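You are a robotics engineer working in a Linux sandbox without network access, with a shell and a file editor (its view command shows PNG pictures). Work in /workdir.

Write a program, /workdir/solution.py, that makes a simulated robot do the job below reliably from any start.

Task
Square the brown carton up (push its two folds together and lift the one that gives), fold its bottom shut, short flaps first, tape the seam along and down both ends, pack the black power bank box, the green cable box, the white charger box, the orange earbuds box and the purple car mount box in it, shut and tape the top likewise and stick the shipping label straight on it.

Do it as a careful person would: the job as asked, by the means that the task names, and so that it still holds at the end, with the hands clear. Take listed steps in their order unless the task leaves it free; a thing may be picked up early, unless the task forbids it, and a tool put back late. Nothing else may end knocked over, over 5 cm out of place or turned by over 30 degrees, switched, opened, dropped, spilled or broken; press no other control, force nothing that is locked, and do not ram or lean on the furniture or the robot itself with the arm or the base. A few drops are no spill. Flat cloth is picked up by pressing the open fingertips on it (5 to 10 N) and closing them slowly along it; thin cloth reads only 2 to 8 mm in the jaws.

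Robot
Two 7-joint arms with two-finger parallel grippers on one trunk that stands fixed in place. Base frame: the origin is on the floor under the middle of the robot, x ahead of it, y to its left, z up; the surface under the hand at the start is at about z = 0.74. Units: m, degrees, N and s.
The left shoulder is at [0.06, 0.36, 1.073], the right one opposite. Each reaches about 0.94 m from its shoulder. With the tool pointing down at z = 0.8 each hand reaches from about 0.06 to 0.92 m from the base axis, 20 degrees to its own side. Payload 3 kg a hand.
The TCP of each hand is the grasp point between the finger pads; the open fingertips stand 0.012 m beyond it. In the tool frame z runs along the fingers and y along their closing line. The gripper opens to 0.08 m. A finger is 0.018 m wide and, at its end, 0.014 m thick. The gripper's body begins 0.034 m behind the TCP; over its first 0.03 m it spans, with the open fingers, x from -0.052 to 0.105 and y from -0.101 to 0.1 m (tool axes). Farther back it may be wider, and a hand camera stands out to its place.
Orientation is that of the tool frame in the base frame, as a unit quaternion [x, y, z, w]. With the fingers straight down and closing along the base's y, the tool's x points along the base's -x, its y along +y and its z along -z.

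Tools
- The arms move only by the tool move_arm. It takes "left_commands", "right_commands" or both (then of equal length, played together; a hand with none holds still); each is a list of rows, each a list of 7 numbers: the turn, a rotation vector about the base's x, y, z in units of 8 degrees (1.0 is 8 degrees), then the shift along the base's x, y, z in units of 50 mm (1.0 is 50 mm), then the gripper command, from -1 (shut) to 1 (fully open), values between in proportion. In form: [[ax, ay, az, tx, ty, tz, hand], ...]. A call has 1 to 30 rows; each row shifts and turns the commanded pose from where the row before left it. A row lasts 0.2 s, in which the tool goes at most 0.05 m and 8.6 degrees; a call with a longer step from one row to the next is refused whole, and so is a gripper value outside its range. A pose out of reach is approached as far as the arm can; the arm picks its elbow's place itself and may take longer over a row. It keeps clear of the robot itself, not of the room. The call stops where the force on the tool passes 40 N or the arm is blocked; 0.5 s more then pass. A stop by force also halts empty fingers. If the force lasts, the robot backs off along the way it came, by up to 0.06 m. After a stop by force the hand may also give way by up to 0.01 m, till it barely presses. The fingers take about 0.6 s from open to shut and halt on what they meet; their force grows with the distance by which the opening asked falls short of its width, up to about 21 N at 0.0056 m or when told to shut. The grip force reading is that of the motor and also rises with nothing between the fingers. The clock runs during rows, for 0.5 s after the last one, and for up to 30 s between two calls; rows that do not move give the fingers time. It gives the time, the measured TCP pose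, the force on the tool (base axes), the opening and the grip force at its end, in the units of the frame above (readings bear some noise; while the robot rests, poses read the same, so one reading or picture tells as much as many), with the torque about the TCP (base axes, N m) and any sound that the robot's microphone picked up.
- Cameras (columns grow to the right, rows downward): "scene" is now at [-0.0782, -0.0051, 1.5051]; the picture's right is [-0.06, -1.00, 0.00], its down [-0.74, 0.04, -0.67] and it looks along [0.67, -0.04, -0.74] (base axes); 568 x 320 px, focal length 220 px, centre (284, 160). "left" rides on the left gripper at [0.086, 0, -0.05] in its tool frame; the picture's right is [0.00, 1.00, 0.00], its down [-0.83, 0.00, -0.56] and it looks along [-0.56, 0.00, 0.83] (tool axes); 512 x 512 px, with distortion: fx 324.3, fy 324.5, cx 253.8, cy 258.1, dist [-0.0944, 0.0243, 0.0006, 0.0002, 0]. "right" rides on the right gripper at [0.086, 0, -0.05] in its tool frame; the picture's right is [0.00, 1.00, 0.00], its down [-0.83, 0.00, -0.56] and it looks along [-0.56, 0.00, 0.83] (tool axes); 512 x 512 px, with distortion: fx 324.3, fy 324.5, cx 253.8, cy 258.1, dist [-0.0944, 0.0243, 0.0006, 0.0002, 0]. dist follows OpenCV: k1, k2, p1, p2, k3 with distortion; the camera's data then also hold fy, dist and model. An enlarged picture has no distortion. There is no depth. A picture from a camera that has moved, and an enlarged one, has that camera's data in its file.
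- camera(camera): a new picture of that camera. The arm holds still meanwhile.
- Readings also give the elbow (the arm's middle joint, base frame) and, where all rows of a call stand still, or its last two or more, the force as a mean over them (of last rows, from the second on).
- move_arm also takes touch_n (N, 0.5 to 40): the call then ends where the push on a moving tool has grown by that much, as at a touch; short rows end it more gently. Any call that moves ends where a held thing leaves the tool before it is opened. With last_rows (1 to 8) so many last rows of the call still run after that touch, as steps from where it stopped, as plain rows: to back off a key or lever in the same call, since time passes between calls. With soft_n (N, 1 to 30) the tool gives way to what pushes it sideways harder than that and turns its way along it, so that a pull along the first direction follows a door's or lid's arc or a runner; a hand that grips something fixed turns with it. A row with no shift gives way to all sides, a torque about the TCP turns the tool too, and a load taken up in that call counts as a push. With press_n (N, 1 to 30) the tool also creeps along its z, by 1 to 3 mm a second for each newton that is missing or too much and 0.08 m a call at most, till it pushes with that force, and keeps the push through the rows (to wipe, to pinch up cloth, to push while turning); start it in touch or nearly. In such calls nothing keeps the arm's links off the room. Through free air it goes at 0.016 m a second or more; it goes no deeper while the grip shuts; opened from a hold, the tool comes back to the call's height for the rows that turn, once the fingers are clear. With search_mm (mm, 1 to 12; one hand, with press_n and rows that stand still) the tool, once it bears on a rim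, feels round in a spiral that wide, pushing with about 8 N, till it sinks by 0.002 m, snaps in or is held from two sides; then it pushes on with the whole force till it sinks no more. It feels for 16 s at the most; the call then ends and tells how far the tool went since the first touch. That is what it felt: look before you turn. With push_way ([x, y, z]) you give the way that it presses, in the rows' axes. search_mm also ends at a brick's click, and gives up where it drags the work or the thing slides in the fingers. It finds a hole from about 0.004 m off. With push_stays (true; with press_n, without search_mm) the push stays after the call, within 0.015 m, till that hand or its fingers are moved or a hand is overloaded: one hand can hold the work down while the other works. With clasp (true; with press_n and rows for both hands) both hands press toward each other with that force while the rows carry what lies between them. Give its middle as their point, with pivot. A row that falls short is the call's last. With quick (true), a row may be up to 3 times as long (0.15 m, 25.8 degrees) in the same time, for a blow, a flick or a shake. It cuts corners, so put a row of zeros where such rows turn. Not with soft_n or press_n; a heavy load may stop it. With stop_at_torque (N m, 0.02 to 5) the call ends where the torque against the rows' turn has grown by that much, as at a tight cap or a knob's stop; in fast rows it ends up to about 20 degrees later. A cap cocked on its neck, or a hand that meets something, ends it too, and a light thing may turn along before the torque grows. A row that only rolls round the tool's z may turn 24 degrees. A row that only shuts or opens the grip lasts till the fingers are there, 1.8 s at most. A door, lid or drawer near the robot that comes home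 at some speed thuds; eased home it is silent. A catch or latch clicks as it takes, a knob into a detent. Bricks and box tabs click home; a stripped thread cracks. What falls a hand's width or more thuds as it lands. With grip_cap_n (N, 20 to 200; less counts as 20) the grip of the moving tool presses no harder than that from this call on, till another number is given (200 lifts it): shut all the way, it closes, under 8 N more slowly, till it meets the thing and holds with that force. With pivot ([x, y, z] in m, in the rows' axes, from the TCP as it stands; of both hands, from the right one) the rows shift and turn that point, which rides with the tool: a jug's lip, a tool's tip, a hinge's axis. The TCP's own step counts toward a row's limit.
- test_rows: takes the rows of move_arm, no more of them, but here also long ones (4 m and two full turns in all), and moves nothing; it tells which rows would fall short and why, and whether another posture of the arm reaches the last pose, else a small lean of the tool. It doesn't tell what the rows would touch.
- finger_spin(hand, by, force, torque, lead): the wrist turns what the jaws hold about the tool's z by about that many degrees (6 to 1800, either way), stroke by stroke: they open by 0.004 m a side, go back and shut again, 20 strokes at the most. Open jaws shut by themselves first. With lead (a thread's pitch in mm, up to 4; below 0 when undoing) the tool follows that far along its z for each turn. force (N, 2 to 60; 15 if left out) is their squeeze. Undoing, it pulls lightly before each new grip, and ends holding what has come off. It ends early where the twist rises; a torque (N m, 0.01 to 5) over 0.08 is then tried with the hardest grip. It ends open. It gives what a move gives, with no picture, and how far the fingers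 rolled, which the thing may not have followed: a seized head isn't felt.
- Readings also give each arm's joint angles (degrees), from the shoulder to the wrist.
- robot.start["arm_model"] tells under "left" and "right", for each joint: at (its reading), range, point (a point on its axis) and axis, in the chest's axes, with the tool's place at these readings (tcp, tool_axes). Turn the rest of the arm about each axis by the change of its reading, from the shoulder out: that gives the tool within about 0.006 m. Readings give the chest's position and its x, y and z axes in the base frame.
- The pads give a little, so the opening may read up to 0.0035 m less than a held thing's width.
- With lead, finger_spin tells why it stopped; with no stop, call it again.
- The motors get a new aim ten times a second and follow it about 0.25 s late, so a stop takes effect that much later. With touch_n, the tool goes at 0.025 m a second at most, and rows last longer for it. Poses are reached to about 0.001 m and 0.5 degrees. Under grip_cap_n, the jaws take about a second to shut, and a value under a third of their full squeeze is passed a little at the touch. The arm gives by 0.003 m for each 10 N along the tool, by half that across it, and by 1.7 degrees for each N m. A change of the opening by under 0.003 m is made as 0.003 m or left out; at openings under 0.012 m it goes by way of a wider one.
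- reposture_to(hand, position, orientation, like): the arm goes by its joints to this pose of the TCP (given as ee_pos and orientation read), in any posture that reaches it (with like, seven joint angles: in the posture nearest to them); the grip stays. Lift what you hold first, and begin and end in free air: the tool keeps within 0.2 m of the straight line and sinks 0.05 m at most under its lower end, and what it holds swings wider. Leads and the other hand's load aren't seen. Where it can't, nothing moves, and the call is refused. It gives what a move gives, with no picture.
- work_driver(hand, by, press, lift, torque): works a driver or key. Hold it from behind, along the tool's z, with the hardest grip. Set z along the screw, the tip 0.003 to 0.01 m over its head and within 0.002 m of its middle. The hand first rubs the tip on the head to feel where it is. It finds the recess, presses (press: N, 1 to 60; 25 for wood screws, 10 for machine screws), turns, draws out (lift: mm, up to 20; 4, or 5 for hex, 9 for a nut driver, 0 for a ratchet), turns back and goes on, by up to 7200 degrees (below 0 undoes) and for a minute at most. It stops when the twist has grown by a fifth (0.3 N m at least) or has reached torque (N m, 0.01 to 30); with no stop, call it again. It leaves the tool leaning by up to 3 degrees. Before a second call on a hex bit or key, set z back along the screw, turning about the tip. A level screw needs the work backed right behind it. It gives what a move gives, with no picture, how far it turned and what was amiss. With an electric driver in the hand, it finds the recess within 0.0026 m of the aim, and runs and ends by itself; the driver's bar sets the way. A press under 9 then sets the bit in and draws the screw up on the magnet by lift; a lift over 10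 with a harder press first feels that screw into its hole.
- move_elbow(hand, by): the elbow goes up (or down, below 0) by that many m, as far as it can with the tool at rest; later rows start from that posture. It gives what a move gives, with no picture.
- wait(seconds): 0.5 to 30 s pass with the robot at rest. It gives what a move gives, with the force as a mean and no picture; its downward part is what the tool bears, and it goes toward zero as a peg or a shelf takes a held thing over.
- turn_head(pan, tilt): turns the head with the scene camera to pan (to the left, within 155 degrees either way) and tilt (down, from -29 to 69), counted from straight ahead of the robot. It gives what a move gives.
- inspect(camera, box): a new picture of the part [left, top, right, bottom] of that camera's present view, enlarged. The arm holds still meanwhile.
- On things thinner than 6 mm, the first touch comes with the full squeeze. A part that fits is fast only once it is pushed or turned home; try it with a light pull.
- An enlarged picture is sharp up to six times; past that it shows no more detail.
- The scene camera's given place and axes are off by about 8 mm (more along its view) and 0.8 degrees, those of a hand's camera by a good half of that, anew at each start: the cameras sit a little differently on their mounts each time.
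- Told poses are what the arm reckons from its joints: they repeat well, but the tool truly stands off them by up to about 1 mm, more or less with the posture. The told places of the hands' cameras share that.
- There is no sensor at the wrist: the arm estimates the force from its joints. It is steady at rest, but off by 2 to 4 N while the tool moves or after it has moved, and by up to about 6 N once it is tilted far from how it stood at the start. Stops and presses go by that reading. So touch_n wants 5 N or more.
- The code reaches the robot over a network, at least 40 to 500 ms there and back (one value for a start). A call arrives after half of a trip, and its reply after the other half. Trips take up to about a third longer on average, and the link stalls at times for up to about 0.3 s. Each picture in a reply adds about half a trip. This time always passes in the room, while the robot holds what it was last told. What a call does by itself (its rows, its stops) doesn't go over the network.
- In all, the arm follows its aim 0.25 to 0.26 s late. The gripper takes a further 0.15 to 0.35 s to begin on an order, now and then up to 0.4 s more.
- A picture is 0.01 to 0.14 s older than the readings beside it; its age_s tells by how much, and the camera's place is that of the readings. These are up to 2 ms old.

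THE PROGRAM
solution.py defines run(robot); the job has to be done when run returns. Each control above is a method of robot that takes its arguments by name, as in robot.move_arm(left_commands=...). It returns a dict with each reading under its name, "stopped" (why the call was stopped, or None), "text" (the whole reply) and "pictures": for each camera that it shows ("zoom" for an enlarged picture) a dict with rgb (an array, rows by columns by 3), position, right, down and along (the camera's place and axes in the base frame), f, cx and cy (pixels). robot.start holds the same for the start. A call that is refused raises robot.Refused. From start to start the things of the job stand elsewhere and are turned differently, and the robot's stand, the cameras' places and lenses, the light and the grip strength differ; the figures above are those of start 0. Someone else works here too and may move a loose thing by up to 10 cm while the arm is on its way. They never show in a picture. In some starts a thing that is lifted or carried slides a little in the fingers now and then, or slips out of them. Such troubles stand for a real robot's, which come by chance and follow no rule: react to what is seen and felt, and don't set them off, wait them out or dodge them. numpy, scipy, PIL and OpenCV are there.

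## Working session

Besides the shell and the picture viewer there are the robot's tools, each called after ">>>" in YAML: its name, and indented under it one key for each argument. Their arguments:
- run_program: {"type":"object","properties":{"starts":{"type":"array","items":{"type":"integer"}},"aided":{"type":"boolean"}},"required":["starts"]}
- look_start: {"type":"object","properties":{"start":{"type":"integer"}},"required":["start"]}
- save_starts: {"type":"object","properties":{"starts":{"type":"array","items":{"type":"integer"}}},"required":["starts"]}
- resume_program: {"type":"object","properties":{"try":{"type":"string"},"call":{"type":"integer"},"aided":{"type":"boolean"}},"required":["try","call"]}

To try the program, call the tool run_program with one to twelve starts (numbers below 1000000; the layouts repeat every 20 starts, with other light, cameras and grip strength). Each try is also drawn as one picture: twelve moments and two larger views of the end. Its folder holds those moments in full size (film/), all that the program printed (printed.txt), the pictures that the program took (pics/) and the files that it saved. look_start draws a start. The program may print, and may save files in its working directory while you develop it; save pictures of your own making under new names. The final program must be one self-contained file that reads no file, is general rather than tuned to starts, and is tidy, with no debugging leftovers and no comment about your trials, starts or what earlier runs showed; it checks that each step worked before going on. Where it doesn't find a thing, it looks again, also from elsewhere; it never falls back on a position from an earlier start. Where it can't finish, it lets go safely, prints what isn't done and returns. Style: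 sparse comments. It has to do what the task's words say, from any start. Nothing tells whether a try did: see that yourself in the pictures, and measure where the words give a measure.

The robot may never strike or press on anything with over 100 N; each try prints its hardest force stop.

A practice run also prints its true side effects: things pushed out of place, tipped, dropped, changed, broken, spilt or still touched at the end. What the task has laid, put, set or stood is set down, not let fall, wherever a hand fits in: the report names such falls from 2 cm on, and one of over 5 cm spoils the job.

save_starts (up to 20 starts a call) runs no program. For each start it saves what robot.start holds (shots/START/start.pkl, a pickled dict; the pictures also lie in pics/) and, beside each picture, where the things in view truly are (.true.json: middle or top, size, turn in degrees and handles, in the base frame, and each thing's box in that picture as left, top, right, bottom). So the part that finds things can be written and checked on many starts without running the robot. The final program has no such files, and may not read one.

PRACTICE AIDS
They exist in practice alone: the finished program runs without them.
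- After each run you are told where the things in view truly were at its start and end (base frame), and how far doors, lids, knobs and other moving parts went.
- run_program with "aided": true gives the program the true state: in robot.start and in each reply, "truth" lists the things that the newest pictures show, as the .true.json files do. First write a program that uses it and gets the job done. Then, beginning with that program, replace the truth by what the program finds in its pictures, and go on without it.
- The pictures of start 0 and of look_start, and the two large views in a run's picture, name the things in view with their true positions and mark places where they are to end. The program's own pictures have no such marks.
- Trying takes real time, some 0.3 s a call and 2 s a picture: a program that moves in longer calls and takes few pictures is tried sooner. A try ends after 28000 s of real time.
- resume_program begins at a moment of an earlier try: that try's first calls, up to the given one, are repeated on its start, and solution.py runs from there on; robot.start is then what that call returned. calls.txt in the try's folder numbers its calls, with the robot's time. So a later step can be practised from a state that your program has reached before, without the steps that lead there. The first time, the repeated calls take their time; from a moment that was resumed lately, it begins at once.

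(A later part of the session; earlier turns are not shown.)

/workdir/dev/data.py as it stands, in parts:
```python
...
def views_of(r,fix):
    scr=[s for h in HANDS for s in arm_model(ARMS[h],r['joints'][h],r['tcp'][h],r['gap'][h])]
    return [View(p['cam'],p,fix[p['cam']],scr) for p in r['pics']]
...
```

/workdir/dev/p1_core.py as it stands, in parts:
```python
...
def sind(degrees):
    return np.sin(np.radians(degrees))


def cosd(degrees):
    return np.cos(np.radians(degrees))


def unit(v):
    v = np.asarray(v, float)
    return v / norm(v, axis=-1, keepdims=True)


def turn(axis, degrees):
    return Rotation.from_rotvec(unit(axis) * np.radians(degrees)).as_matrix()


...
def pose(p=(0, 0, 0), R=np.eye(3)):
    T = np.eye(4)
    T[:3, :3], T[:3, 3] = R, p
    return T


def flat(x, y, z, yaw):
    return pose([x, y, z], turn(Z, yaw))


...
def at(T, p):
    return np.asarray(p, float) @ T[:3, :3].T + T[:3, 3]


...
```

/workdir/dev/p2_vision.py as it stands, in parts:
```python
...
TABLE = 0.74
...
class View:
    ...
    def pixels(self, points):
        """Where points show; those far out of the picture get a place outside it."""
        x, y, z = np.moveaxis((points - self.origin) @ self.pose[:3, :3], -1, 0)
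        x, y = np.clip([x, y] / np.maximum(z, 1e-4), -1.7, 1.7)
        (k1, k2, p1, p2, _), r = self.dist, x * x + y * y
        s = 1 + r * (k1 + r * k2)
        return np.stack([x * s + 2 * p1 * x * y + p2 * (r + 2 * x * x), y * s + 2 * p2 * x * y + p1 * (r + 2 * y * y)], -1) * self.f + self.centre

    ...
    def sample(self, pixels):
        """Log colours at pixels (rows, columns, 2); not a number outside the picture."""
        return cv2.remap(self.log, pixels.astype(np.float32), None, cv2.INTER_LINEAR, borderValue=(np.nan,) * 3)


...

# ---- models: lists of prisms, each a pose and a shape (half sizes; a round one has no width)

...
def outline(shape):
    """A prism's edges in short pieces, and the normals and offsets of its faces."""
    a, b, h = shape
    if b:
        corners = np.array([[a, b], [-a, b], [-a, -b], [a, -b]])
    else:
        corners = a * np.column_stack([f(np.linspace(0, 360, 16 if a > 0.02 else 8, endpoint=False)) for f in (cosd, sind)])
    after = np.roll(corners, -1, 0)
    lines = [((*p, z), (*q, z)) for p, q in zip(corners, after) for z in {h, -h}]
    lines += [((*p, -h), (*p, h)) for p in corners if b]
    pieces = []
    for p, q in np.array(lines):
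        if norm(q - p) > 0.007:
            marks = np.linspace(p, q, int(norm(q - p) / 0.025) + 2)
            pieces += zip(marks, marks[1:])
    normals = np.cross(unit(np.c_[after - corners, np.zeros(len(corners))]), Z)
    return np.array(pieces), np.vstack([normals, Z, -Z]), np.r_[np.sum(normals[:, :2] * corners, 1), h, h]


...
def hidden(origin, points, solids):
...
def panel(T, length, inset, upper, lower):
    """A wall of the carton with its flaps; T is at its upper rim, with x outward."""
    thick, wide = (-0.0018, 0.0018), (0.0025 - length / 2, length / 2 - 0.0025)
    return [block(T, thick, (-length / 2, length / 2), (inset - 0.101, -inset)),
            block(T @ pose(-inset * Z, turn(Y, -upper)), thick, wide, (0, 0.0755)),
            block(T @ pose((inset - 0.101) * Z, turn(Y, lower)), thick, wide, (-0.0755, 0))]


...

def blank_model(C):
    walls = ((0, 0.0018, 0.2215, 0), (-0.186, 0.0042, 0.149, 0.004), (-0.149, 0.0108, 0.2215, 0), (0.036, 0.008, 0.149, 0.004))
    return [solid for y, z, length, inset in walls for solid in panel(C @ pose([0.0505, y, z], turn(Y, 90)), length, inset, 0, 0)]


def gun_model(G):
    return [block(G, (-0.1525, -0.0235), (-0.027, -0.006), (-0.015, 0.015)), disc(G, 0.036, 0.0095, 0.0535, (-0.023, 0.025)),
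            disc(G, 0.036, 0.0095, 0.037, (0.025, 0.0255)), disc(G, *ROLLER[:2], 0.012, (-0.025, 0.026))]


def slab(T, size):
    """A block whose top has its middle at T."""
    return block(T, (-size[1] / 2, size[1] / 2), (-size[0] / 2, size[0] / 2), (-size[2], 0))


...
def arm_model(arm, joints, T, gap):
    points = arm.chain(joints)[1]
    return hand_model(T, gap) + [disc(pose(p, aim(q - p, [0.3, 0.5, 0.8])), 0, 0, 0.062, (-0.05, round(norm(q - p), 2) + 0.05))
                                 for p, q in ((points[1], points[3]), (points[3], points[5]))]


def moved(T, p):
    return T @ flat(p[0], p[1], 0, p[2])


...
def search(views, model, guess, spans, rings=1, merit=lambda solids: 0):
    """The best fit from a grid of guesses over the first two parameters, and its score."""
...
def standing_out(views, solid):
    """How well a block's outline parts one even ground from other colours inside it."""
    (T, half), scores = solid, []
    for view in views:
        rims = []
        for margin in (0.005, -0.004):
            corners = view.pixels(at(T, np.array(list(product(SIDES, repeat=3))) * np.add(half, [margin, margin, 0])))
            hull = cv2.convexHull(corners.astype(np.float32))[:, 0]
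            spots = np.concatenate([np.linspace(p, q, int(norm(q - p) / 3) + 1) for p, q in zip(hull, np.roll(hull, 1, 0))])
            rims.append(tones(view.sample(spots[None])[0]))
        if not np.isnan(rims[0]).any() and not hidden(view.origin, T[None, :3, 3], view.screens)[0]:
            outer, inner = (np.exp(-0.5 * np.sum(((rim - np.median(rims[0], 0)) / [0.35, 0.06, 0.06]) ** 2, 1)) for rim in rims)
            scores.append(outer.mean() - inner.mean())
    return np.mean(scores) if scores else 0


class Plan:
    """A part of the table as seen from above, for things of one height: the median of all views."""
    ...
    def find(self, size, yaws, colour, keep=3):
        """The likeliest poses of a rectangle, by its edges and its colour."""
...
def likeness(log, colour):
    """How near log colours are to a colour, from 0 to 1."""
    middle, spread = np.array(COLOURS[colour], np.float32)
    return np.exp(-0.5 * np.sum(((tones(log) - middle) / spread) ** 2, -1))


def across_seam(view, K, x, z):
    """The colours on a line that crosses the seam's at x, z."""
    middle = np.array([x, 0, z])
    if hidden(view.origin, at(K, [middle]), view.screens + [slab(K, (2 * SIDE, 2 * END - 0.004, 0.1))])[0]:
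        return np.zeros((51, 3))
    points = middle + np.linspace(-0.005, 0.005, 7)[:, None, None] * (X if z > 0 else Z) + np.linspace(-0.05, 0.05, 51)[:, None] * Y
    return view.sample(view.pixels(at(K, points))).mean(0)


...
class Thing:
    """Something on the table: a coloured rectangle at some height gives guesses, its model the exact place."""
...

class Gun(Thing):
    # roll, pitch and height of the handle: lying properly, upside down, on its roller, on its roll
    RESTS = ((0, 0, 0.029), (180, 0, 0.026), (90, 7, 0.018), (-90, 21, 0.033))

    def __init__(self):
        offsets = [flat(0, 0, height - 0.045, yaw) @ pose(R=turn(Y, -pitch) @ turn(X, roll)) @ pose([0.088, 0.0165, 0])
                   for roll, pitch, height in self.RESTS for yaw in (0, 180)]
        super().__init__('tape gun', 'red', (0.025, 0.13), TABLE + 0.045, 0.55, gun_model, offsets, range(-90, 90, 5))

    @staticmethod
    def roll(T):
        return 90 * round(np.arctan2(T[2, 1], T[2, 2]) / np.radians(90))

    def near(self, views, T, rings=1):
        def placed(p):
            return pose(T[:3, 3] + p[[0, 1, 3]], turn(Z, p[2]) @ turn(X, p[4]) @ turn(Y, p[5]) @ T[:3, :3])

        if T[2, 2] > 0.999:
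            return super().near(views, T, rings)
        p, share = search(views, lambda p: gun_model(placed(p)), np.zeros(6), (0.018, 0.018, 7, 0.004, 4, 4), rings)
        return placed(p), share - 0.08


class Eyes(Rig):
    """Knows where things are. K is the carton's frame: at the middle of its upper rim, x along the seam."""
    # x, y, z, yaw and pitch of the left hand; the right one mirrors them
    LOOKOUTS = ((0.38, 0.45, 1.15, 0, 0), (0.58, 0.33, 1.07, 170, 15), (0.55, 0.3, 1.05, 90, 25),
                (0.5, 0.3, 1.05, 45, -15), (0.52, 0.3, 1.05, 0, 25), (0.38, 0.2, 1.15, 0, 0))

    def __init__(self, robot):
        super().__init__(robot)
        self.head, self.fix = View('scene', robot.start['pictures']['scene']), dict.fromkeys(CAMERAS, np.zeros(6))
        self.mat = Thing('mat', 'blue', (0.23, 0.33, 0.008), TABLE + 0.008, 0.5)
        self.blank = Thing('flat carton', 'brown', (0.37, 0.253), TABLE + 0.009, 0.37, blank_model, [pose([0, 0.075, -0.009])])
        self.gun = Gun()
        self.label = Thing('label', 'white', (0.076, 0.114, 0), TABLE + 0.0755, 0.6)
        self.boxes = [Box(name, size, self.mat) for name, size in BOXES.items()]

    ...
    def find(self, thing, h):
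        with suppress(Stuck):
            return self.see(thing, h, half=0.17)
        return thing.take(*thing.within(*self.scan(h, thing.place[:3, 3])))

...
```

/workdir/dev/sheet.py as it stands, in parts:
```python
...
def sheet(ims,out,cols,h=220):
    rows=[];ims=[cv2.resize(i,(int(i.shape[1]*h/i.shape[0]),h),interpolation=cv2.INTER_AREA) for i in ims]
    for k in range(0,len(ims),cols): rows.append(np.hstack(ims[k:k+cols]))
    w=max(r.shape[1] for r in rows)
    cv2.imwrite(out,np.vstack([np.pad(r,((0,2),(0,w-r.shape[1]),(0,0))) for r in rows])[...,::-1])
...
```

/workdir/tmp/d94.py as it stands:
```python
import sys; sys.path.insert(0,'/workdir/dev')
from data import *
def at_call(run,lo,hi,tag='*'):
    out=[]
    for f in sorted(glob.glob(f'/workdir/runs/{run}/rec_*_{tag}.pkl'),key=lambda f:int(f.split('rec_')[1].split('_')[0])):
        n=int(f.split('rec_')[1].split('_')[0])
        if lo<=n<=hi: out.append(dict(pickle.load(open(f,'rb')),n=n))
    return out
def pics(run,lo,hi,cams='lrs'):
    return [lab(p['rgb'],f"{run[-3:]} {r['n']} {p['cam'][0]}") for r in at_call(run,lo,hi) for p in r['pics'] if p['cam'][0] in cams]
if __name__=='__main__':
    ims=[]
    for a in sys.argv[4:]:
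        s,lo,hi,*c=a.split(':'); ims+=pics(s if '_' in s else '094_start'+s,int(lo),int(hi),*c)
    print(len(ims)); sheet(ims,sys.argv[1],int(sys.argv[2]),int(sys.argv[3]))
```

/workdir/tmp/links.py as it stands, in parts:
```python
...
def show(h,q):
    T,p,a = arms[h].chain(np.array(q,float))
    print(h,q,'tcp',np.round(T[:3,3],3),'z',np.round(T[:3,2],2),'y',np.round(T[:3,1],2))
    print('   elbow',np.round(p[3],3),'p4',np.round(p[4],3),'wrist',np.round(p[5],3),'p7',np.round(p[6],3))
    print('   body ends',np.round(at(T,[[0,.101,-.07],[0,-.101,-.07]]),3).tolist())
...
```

View /workdir/tmp/a.png

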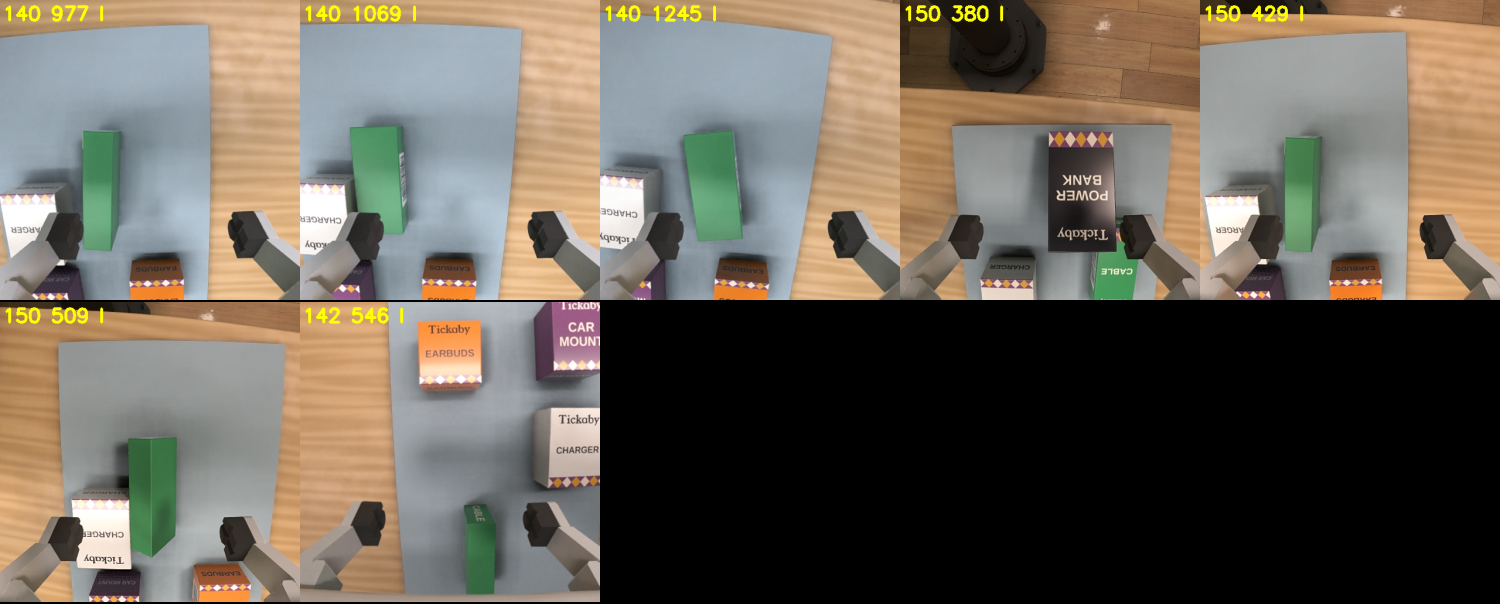

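```bash
cd /workdir
cd tmp; cat > g94.py <<'E'
from d94 import *
ims=[]
for run,lo,hi in (('094_start140',203,203),('094_start140',207,207),('094_start142',285,285),('094_start150',251,251)):
    r=at_call(run,lo,hi)[0]; vs=views_of(r,r['fix']); t=r['truth']['red tape gun']; print(t)
    c,h=np.array(t['centre']),np.array(t['handles'][0]); u=unit(c-h)
    for _ in range(4):
        v=unit(np.cross(-Z,u)); u=unit(c-h-0.0164*v)
    G=pose(c,np.column_stack([u,v,np.cross(u,v)]))
    U,V=np.meshgrid(np.arange(-.08,.17,.0005),np.arange(-.08,.08,.0005))
    for w in vs[:1]:
        im=show(w.sample(w.pixels(at(G,np.dstack([U,V,np.full_like(U,-.027)]))))).copy()
        for x in range(0,500,40): cv2.line(im,(x,0),(x,320),(0,255,0) if x!=160 else (0,0,255),1)
        for y in range(0,320,40): cv2.line(im,(0,y),(500,y),(0,255,0) if y!=160 else (0,0,255),1)
        ims.append(im)
sheet(ims,'a.png',2,400)
E
python3 g94.py
```

```text
{'name': 'red tape gun', 'centre': [0.566, -0.349, 0.767], 'size': [0.307, 0.125, 0.058], 'yaw': -23.0, 'tilt': 176, 'foot_top_z': [0.727, 0.808], 'handles': [[0.487, -0.297, 0.761]], 'call': 205}
{'name': 'red tape gun', 'centre': [0.566, -0.349, 0.767], 'size': [0.307, 0.125, 0.058], 'yaw': -23.0, 'tilt': 176, 'foot_top_z': [0.727, 0.808], 'handles': [[0.487, -0.297, 0.761]], 'call': 209}
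{'name': 'red tape gun', 'centre': [0.67, -0.098, 0.768], 'size': [0.307, 0.125, 0.058], 'yaw': 47.0, 'tilt': 177, 'foot_top_z': [0.729, 0.806], 'handles': [[0.594, -0.154, 0.762]], 'call': 287}Traceback (most recent call last):
  File "/workdir/tmp/g94.py", line 4, in <module>
    r=at_call(run,lo,hi)[0]; vs=views_of(r,r['fix']); t=r['truth']['red tape gun']; print(t)
                                                        ~~~~~~~~~~^^^^^^^^^^^^^^^^
KeyError: 'red tape gun'
```

View /workdir/tmp/a.png

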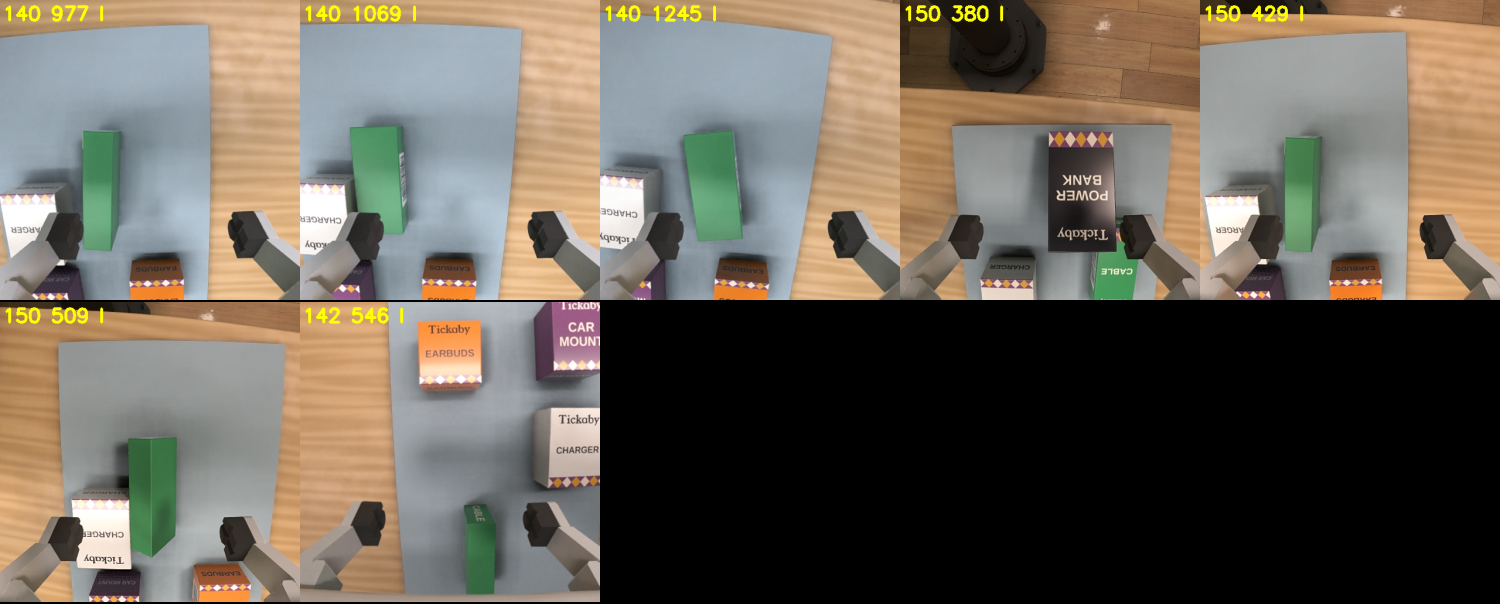

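```bash
cd /workdir/tmp; sed -i "s/,('094_start150',251,251)//" g94.py; python3 g94.py >/dev/null
```

```text
(no output)
```

View /workdir/tmp/a.png

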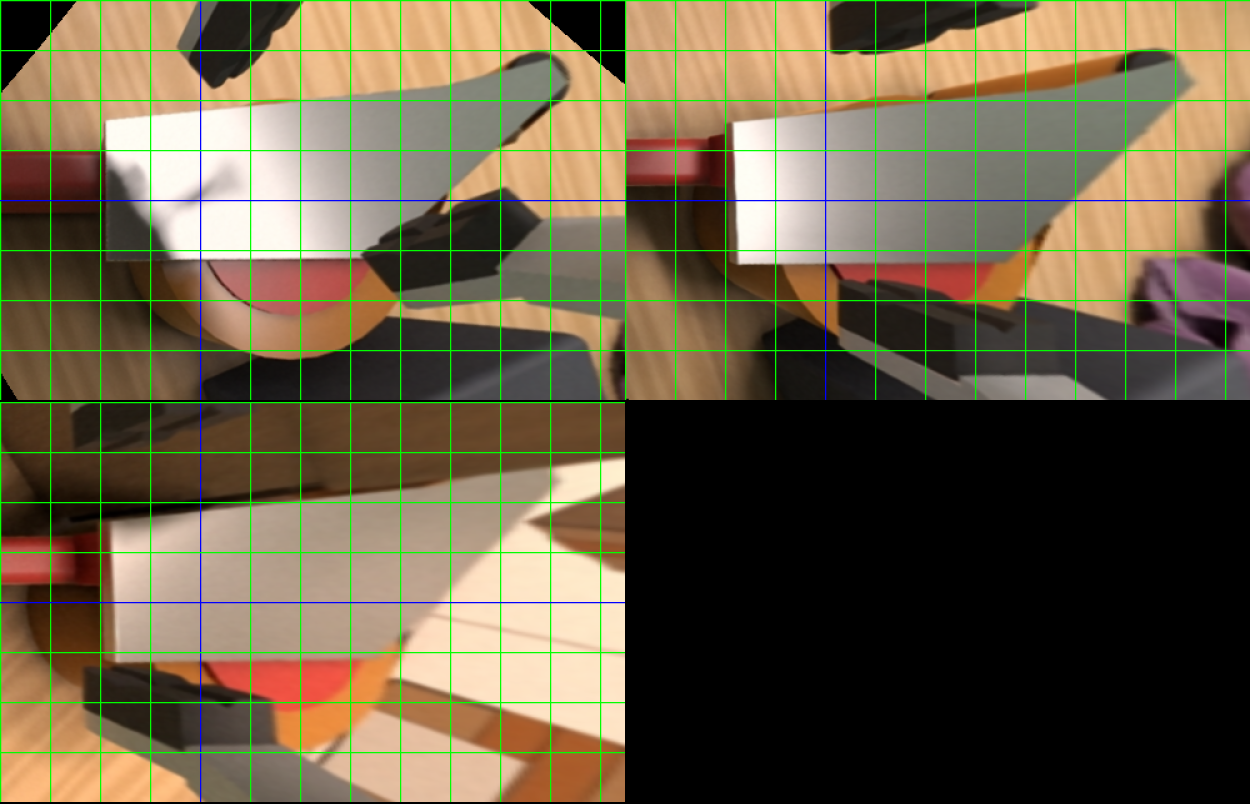

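```bash
cd /workdir; cp dev/p2_vision.py old/p2_094.py; cp dev/p3_job.py old/p3_094.py; cp dev/p1_core.py old/p1_094.py; python3 - <<'E'
import re
p='dev/p2_vision.py'; s=open(p).read()
def rep(a,b):
    global s
    assert s.count(a)==1,(s.count(a),a); s=s.replace(a,b)
a=s.index("# ---- models:"); b=s.index("    after = np.roll(corners, -1, 0)")
s=s[:a]+'''# ---- models: lists of prisms, each a pose and a shape (corners counterclockwise, half the height)

def prism(T, corners, z, x=0, y=0):
    return T @ pose([x, y, sum(z) / 2]), (corners, (z[1] - z[0]) / 2)


def block(T, x, y, z):
    a, b = (x[1] - x[0]) / 2, (y[1] - y[0]) / 2
    return prism(T, ((a, b), (-a, b), (-a, -b), (a, -b)), z, sum(x) / 2, sum(y) / 2)


def disc(T, x, y, radius, z):
    angles = np.linspace(0, 360, 16 if radius > 0.02 else 8, endpoint=False)
    return prism(T, tuple(zip(radius * cosd(angles), radius * sind(angles))), z, x, y)


@lru_cache(maxsize=500)
def outline(shape):
    """A prism's edges in short pieces, and the normals and offsets of its faces."""
    corners, h = np.array(shape[0]), shape[1]
'''+s[b:]
rep("lines += [((*p, -h), (*p, h)) for p in corners if b]","lines += [((*p, -h), (*p, h)) for p in corners if len(corners) == 4]")
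rep('''def blank_model(C):
    walls = ((0, 0.0018, 0.2215, 0), (-0.186, 0.0042, 0.149, 0.004), (-0.149, 0.0108, 0.2215, 0), (0.036, 0.008, 0.149, 0.004))
    return [solid for y, z, length, inset in walls for solid in panel(C @ pose([0.0505, y, z], turn(Y, 90)), length, inset, 0, 0)]
''','''def blank_model(C, opened=0):
    """The flat carton; once it has been worked on, it stays open by some degrees."""
    rise = 0.0745 * np.array([0, -cosd(opened), sind(opened)])
    walls = ((0, 0.0018, 0), (-0.1115, 0.0042, 1), (0, 0.0108, 2), (0.1105, 0.008, 1))
    return [solid for y, z, k in walls for solid in panel(C @ pose([0.0505, y, z] + k * rise, turn(X, -opened * (k == 1)) @ turn(Y, 90)),
                                                          *((0.149, 0.004) if k == 1 else (0.2215, 0)), 0, 0)]
''')
rep('''def slab(T, size):''','''def fallen_gun_model(G):
    """The gun with the side plate that it usually lies on."""
    return gun_model(G) + [prism(G, ((-0.037, -0.032), (0.147, -0.052), (0.072, 0.0245), (-0.037, 0.0245)), (-0.0275, -0.0255))]


def slab(T, size):''')
rep("[0.3, 0.5, 0.8])), 0, 0, 0.062,","[0.3, 0.5, 0.8])), 0, 0, 0.075,")
rep('''    (T, half), scores = solid, []''','''    (T, (base, height)), scores = solid, []''')
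rep("np.add(half, [margin, margin, 0])","[*np.add(base[0], margin), height]")
rep('''def across_seam(''','''def colour_share(views, points, colour):
    """The share of points that show a colour, in the view that shows the most."""
    return max(np.mean((likeness(view.sample(view.pixels(points[None]))[0], colour) > 0.2) & ~hidden(view.origin, points, view.screens))
               for view in views)


def across_seam(''')
a=s.index("class Gun(Thing):"); b=s.index("class Eyes(Rig):")
s=s[:a]+'''class Blank(Thing):
    def __init__(self):
        super().__init__('flat carton', 'brown', (0.37, 0.253), TABLE + 0.009, 0.37, blank_model, [pose([0, 0.075, -0.009])])

    def near(self, views, T, rings=1):
        fits = [search(views, lambda p: blank_model(moved(T, p), opened), np.zeros(3), self.SPANS, rings) for opened in (0, 3, 5.5, 8)]
        p, score = max(fits, key=lambda f: f[1])
        return moved(T, p), score


class Gun(Thing):
    # roll, pitch and height of the handle: lying properly, upside down, on its roller, and rocked back or forth on its roll
    RESTS = ((0, 0, 0.029), (180, 0, 0.026), (90, 7, 0.018), (-90, 21, 0.033), (-90, -50, 0.165), (-90, -25, 0.13), (-90, 0, 0.08))

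    def __init__(self):
        super().__init__('tape gun', 'red', (0.025, 0.13), TABLE, 0.55, gun_model, yaws=range(-90, 90, 5))

    @staticmethod
    def roll(T):
        return 90 * round(np.arctan2(T[2, 1], T[2, 2]) / np.radians(90))

    def near(self, views, T, rings=1):
        def placed(p):
            return pose(T[:3, 3] + p[[0, 1, 3]], turn(Z, p[2]) @ turn(X, p[4]) @ turn(Y, p[5]) @ T[:3, :3])

        def merit(solids):
            return 0.3 * min(0, colour_share(views, at(solids[0][0], np.outer(np.linspace(-0.055, 0.045, 12), X)), 'red') - 0.5)

        if T[2, 2] > 0.999:
            return super().near(views, T, rings, merit=merit)
        p, score = search(views, lambda p: fallen_gun_model(placed(p)), np.zeros(6), (0.018, 0.018, 7, 0.004, 4, 8), rings, merit)
        return placed(p), score - 0.08

    def within(self, views, xs, ys, rings=0):
        best = None, -1
        for roll, pitch, height in self.RESTS:
            if best[1] < 0.7:
                guesses = Plan(views, TABLE + height + 0.016, xs, ys).find((0.025, 0.13 * cosd(pitch)), self.yaws, self.colour)
                rest = pose(-0.016 * Z, turn(Y, -pitch) @ turn(X, roll)) @ pose([0.088, 0.0165, 0])
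                best = max(best, *(self.near(views, T @ flat(0, 0, 0, yaw) @ rest, rings) for T in guesses for yaw in (0, 180)), key=lambda f: f[1])
        return best


'''+s[b:]
rep('''        self.blank = Thing('flat carton', 'brown', (0.37, 0.253), TABLE + 0.009, 0.37, blank_model, [pose([0, 0.075, -0.009])])
        self.gun = Gun()
''','''        self.blank, self.gun = Blank(), Gun()
''')
open(p,'w').write(s)
E
cd tmp; cat > g95.py <<'E'
from d94 import *
import importlib.util
run='094_start141'
for run,lo,hi in (('094_start141',22,60),('094_start147',22,47),('094_start148',40,47),('094_start149',22,60)):
  for r in at_call(run,lo,hi,'see'):
    if len(r['pics'])<3: continue
    vs=views_of(r,r['fix']); T=r['places']['flat carton']; t=r['truth'].get('brown carton'); t0=time.time()
    o=f"{run[-3:]} {r['n']} wall {r['truth'].get('brown carton left wall',{}).get('now')}"
    for op in (0,3,5.5,8):
        p,s=search(vs,lambda p:blank_model(moved(T,p),op),np.zeros(3),Thing.SPANS,1); F=moved(T,p)
        o+=f" | {s:.2f} {np.round((F[:2,3]-t['centre'][:2])*1000).astype(int) if t else ''}"
    print(o,round(time.time()-t0,1))
E
python3 g95.py
```

```text
141 22 wall 2.0 | 0.50 [1 0] | 0.47 [-1 -1] | 0.40 [-5  1] | 0.34 [-11   2] 2.3
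141 29 wall 2.0 | 0.50 [0 0] | 0.47 [-1 -1] | 0.40 [-10  -1] | 0.38 [-9 -2] 2.2
141 46 wall 9.3 | 0.28 [11 -1] | 0.34 [6 0] | 0.41 [ 3 -1] | 0.51 [ 0 -1] 2.1
141 56 wall 9.3 | 0.30 [8 0] | 0.33 [6 0] | 0.40 [3 0] | 0.50 [ 0 -1] 2.2
147 22 wall 2.0 | 0.52 [0 0] | 0.46 [-2  0] | 0.38 [-9 -1] | 0.33 [-14  -1] 2.2
147 29 wall 2.0 | 0.54 [0 0] | 0.48 [-3 -1] | 0.40 [-7 -1] | 0.33 [-7 -5] 2.2
147 44 wall 9.3 | 0.31 [10  3] | 0.36 [6 3] | 0.43 [3 2] | 0.51 [0 1] 2.1
148 44 wall 8.0 | 0.34 [10  0] | 0.38 [5 0] | 0.50 [1 0] | 0.44 [1 0] 2.3
149 22 wall 2.0 | 0.51 [0 1] | 0.49 [-2  1] | 0.41 [-5  1] | 0.35 [-8 -1] 2.2
149 29 wall 2.0 | 0.53 [0 0] | 0.46 [-2  0] | 0.41 [-6 -1] | 0.34 [-17  -2] 2.2
149 43 wall 2.0 | 0.53 [0 0] | 0.45 [-2  0] | 0.39 [-6 -1] | 0.35 [-8 -3] 2.2
149 57 wall 9.2 | 0.31 [9 1] | 0.35 [4 2] | 0.43 [2 3] | 0.49 [-3  1] 2.2
```

```bash
cd /workdir; ls; ls dev tmp | head -100; wc -l dev/*.py
```

```text
dev
old
pics
runs
shots
solution.py
start0
tmp
dev:
__pycache__
aided.py
base0.py
build.py
core.py
data.py
job.py
job_old.py
lg
mont.py
orth.py
p1_core.py
p2_vision.py
p3_job.py
p4_dev.py
p5_drill.py
sheet.py
vis0.py

tmp:
a.png
a.py
b.py
c94.py
c95.py
cal.py
d92.py
d94.py
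e1.png
e1.py
fake.py
g1.py
g94.py
g95.py
kin.py
kin2.py
kin3.py
kin4.py
kin5.py
kin6.py
links.py
m.png
m2.png
mock.py
o0
o1
pack.py
room1.py
s.png
sheet0.png
sheet1.png
t.py
t1.png
t93a.png
t93b.png
tab.py
tapes.py
tc.py
top.txt
   237 dev/aided.py
    28 dev/base0.py
    10 dev/build.py
   241 dev/core.py
    42 dev/data.py
   463 dev/job.py
   106 dev/job_old.py
    19 dev/mont.py
    22 dev/orth.py
   271 dev/p1_core.py
   673 dev/p2_vision.py
   716 dev/p3_job.py
   210 dev/p4_dev.py
    89 dev/p5_drill.py
    14 dev/sheet.py
    23 dev/vis0.py
  3164 total
```

```bash
cd /workdir; cat dev/p1_core.py
```

```text
"""Squares up a flat carton, tapes its bottom, packs five boxes, tapes its top and labels it."""
from contextlib import suppress
from functools import lru_cache, partial
from itertools import combinations, product

import cv2
import numpy as np
from scipy.optimize import least_squares
from scipy.spatial.transform import Rotation

HANDS = ('left', 'right')
SIDES = (1, -1)
X, Y, Z = np.eye(3)
inv, norm = np.linalg.inv, np.linalg.norm


class Stuck(Exception):
    """A step did not work."""


def sind(degrees):
    return np.sin(np.radians(degrees))


def cosd(degrees):
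    return np.cos(np.radians(degrees))


def unit(v):
    v = np.asarray(v, float)
    return v / norm(v, axis=-1, keepdims=True)


def turn(axis, degrees):
    return Rotation.from_rotvec(unit(axis) * np.radians(degrees)).as_matrix()


def rotvec(R):
    return Rotation.from_matrix(R).as_rotvec(degrees=True)


def pose(p=(0, 0, 0), R=np.eye(3)):
    T = np.eye(4)
    T[:3, :3], T[:3, 3] = R, p
    return T


def flat(x, y, z, yaw):
    return pose([x, y, z], turn(Z, yaw))


def yaw_of(T):
    return np.degrees(np.arctan2(T[1, 0], T[0, 0]))


def aim(z, x):
    """Tool axes with the fingers along z and the camera's side toward x."""
    z = unit(z)
    x = unit(x - z * np.dot(x, z))
    return np.column_stack([x, np.cross(z, x), z])


def at(T, p):
    return np.asarray(p, float) @ T[:3, :3].T + T[:3, 3]


def shifted(T, d):
    return pose(T[:3, 3] + d, T[:3, :3])


def raised(T, z):
    return shifted(T, max(0, z - T[2, 3]) * Z)


def about(point, axis, degrees):
    R = turn(axis, degrees)
    return pose(point - R @ point, R)


def between(A, B, t):
    R = Rotation.from_rotvec(t * rotvec(B[:3, :3] @ A[:3, :3].T), degrees=True).as_matrix()
    return pose(A[:3, 3] + t * (B[:3, 3] - A[:3, 3]), R @ A[:3, :3])


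def apart(A, B):
    """Distance and angle between two poses."""
    return norm(A[:3, 3] - B[:3, 3]), norm(rotvec(A[:3, :3] @ B[:3, :3].T))


def close(A, B, distance, angle):
    return np.less(apart(A, B), (distance, angle)).all()


DOWN = aim(-Z, -X)
TIP = pose(-0.012 * Z)  # the TCP as seen from the fingertips


class Arm:
    """Kinematics of one arm."""
    REST = np.array([0, 15, 15, 120, 20, 65, -45.])
    WEIGHT = np.array([1, 0.3, 1.5, 0.2, 0.35, 0.5, 0.1])

    def __init__(self, model, chest):
        self.zero, self.range = np.array(model['at']), np.array(model['range'])
        self.points = at(chest, model['point'])
        self.axes = unit(model['axis']) @ chest[:3, :3].T
        self.tool = chest @ pose(model['tcp'], Rotation.from_matrix(np.array(model['tool_axes']).T).as_matrix())

    def chain(self, q):
        T, points, axes = np.eye(4), [], []
        for p, a, d in zip(self.points, self.axes, q - self.zero):
            points.append(at(T, p))
            axes.append(T[:3, :3] @ a)
            T = T @ about(p, a, d)
        return T @ self.tool, np.array(points), np.array(axes)

    def solve(self, goal, seed):
        q = np.array(seed, float)
        for _ in range(60):
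            T, points, axes = self.chain(q)
            miss = np.r_[goal[:3, 3] - T[:3, 3], 0.2 * np.radians(rotvec(goal[:3, :3] @ T[:3, :3].T))]
            J = np.vstack([np.cross(axes, T[:3, 3] - points).T, 0.2 * axes.T])
            free = np.linalg.svd(J)[2][-1]
            step = J.T @ np.linalg.solve(J @ J.T + 2e-4 * np.eye(6), miss)
            step += 0.5 * free * (free @ (self.WEIGHT * np.radians(self.REST - q)))
            q = np.clip(q + np.degrees(step) * min(1, 0.4 / np.abs(step).max()), *(self.range + [3, -3]).T)
            if np.abs(step).max() < 2e-3:
                break
        return q, norm(miss)

    def posture(self, goal):
        tries = [self.solve(goal, [0, 20, 20, 120, bend, 65, roll]) for bend in (10, 70) for roll in (-150, -45, 60)]
        return min(tries, key=lambda t: 1e7 * max(t[1] - 0.002, 0) + self.WEIGHT @ (t[0] - self.REST) ** 2)[0]

    def reaches(self, goal):
        return close(self.chain(self.posture(goal))[0], goal, 0.003, 1)


class Rig:
    """Leads both hands by poses instead of rows."""

    def __init__(self, robot):
        self.robot, self.now = robot, robot.start
        chest = pose(self.now['chest position'], np.array(self.now['chest axes']).T)
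        self.arms = {h: Arm(self.now['arm_model'][h], chest) for h in HANDS}
        self.cmd, self.idle, self.heard = {}, {}, ''
        self.opening = {h: 0.08 for h in HANDS}
        self.settle(*HANDS)

    def call(self, name, **arguments):
        try:
            reply = getattr(self.robot, name)(**arguments)
        except self.robot.Refused as why:
            raise Stuck(f'{name} was refused ({why})')
        if 'left_ee_pos' in reply:
            self.now = reply
        return reply

    def tcp(self, h):
        return pose(self.now[h + '_ee_pos'], Rotation.from_quat(self.now[h + '_orientation']).as_matrix())

    def joints(self, h):
        return np.array(self.now[h + '_joint angles'])

    def gap(self, h):
        return self.now[h + '_finger_gap']

    def holds(self, h, width):
        return self.opening[h] == 0 and abs(self.gap(h) - width) < 0.007

    def load(self, h):
        """The force on a hand, counted from its last rest in free air."""
        return np.array(self.now[h + '_contact_force']) - self.idle[h]

    def settle(self, *hands):
        for h in hands:
            self.cmd[h], self.idle[h] = self.tcp(h), np.array(self.now[h + '_contact_force'])

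    def move(self, left=None, right=None, speed=0.22, spin=38, grip=None, rest=0, free=False, **options):
        """Plays a pose or a list of poses for each hand; free says that they end in free air."""
        ways = {h: w if isinstance(w, list) else [w] for h, w in zip(HANDS, (left, right)) if w is not None}
        self.opening.update(grip or {})
        for h in grip or {}:
            ways.setdefault(h, [self.cmd[h]])
        rows, last = {h: [] for h in ways}, {h: self.cmd[h] for h in ways}
        for i in range(max(map(len, ways.values()))):
            goal = {h: w[min(i, len(w) - 1)] for h, w in ways.items()}
            n = int(np.ceil(max(max(d / speed, a / spin, 0.01) for d, a in (apart(goal[h], last[h]) for h in ways)) / 0.2 - 1e-6))
            for h in ways:
                step = np.r_[rotvec(goal[h][:3, :3] @ last[h][:3, :3].T) / 8, (goal[h] - last[h])[:3, 3] / 0.05]
                rows[h] += [(step / n).tolist()] * n
            last = goal
        rows = {h: [row + [self.opening[h] / 0.04 - 1] for row in rows[h] + [[0.0] * 6] * max(rest, free)] for h in ways}
        self.heard = ''
        for k in range(0, max(map(len, rows.values())), 30):
            reply = self.call('move_arm', **{h + '_commands': rows[h][k:k + 30] for h in ways}, **options)
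            self.heard += f"{reply.get('heard') or ''} "
            trouble = reply['stopped'] or next((reply[key] for key in reply if 'out of reach' in key), None)
            if trouble:
                self.cmd.update({h: self.tcp(h) for h in ways})
                raise Stuck(trouble)
        self.cmd.update(last)
        if free:
            self.settle(*ways)

    def one(self, h, way, **options):
        self.move(**{h: way}, **options)

    def pairs(self, make, *way, **options):
        self.move(*[[make(s, *w) for w in way] for s in SIDES], **options)

    def grip(self, rest=0, **openings):
        self.move(grip=openings, rest=rest)

    def swing(self, h, goal, over):
        """Poses up to a height, across while the wrist turns as its joints would, and down to the goal."""
        arm, a, b = self.arms[h], raised(self.cmd[h], over), raised(goal, over)
        q0, q1 = self.joints(h), arm.posture(goal)
        if apart(a, b)[1] < 30 and abs(q1 - q0)[6] < 60:
            return [a, between(a, b, 0.5), b, goal]
        across = [pose(between(a, b, t)[:3, 3], arm.chain(q0 + t * (q1 - q0))[0][:3, :3]) for t in np.arange(1, 6) / 6]
        return [a, *across, b, goal]

    def go(self, left=None, right=None, over=0, **options):
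        self.move(*[None if T is None else self.swing(h, T, over) for h, T in zip(HANDS, (left, right))], free=True, **options)

    def repose(self, h, T, like):
        q = self.arms[h].solve(T, like)[0]
        self.call('reposture_to', hand=h, position=T[:3, 3].tolist(), like=q.tolist(),
                  orientation=Rotation.from_matrix(T[:3, :3]).as_quat().tolist())
        self.settle(h)

    def straighten(self, h, slack):
        """Brings an arm whose posture has drifted back to the plain one."""
        plain = self.arms[h].posture(self.cmd[h])
        if np.abs(self.joints(h) - plain).max() > slack:
            self.repose(h, self.cmd[h], plain)

    def park(self, *hands):
        """Takes empty hands up and out to their sides."""
        homes = {h: pose([0.42, s * 0.38, 1.13], DOWN) for h, s in zip(HANDS, SIDES) if h in hands}
        try:
            self.go(**homes, over=1.06, speed=0.24)
        except Stuck:
            for h, T in homes.items():
                self.feel(h, raised(self.cmd[h], 1.08), 20)
                self.repose(h, T, self.arms[h].posture(T))
        for h in hands:
            self.straighten(h, 15)

    def withdraw(self, *hands):
        """Backs empty hands off whatever they touch and parks them."""
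        for h in hands:
            self.feel(h, self.tcp(h) @ pose(-0.03 * Z), 20)
        self.park(*hands)

    def feel(self, h, T, force):
        """Goes slowly toward T and stops at a touch; gives how far it stayed short."""
        with suppress(Stuck):
            self.one(h, T, speed=0.06, touch_n=force)
        return apart(self.tcp(h), T)[0]

    def bear(self, h, T, way, force, most=0.009):
        """Goes to T and on along way till the hand presses with about that force."""
        self.one(h, T, speed=0.05, rest=2)
        gone = 0
        while (lack := force + self.load(h) @ way) > 2:
            if gone >= most:
                raise Stuck(f'the {h} hand finds nothing to press on')
            gone += min(lack / 2800, 0.003)
            self.one(h, shifted(T, gone * way), speed=0.03, rest=2)
```

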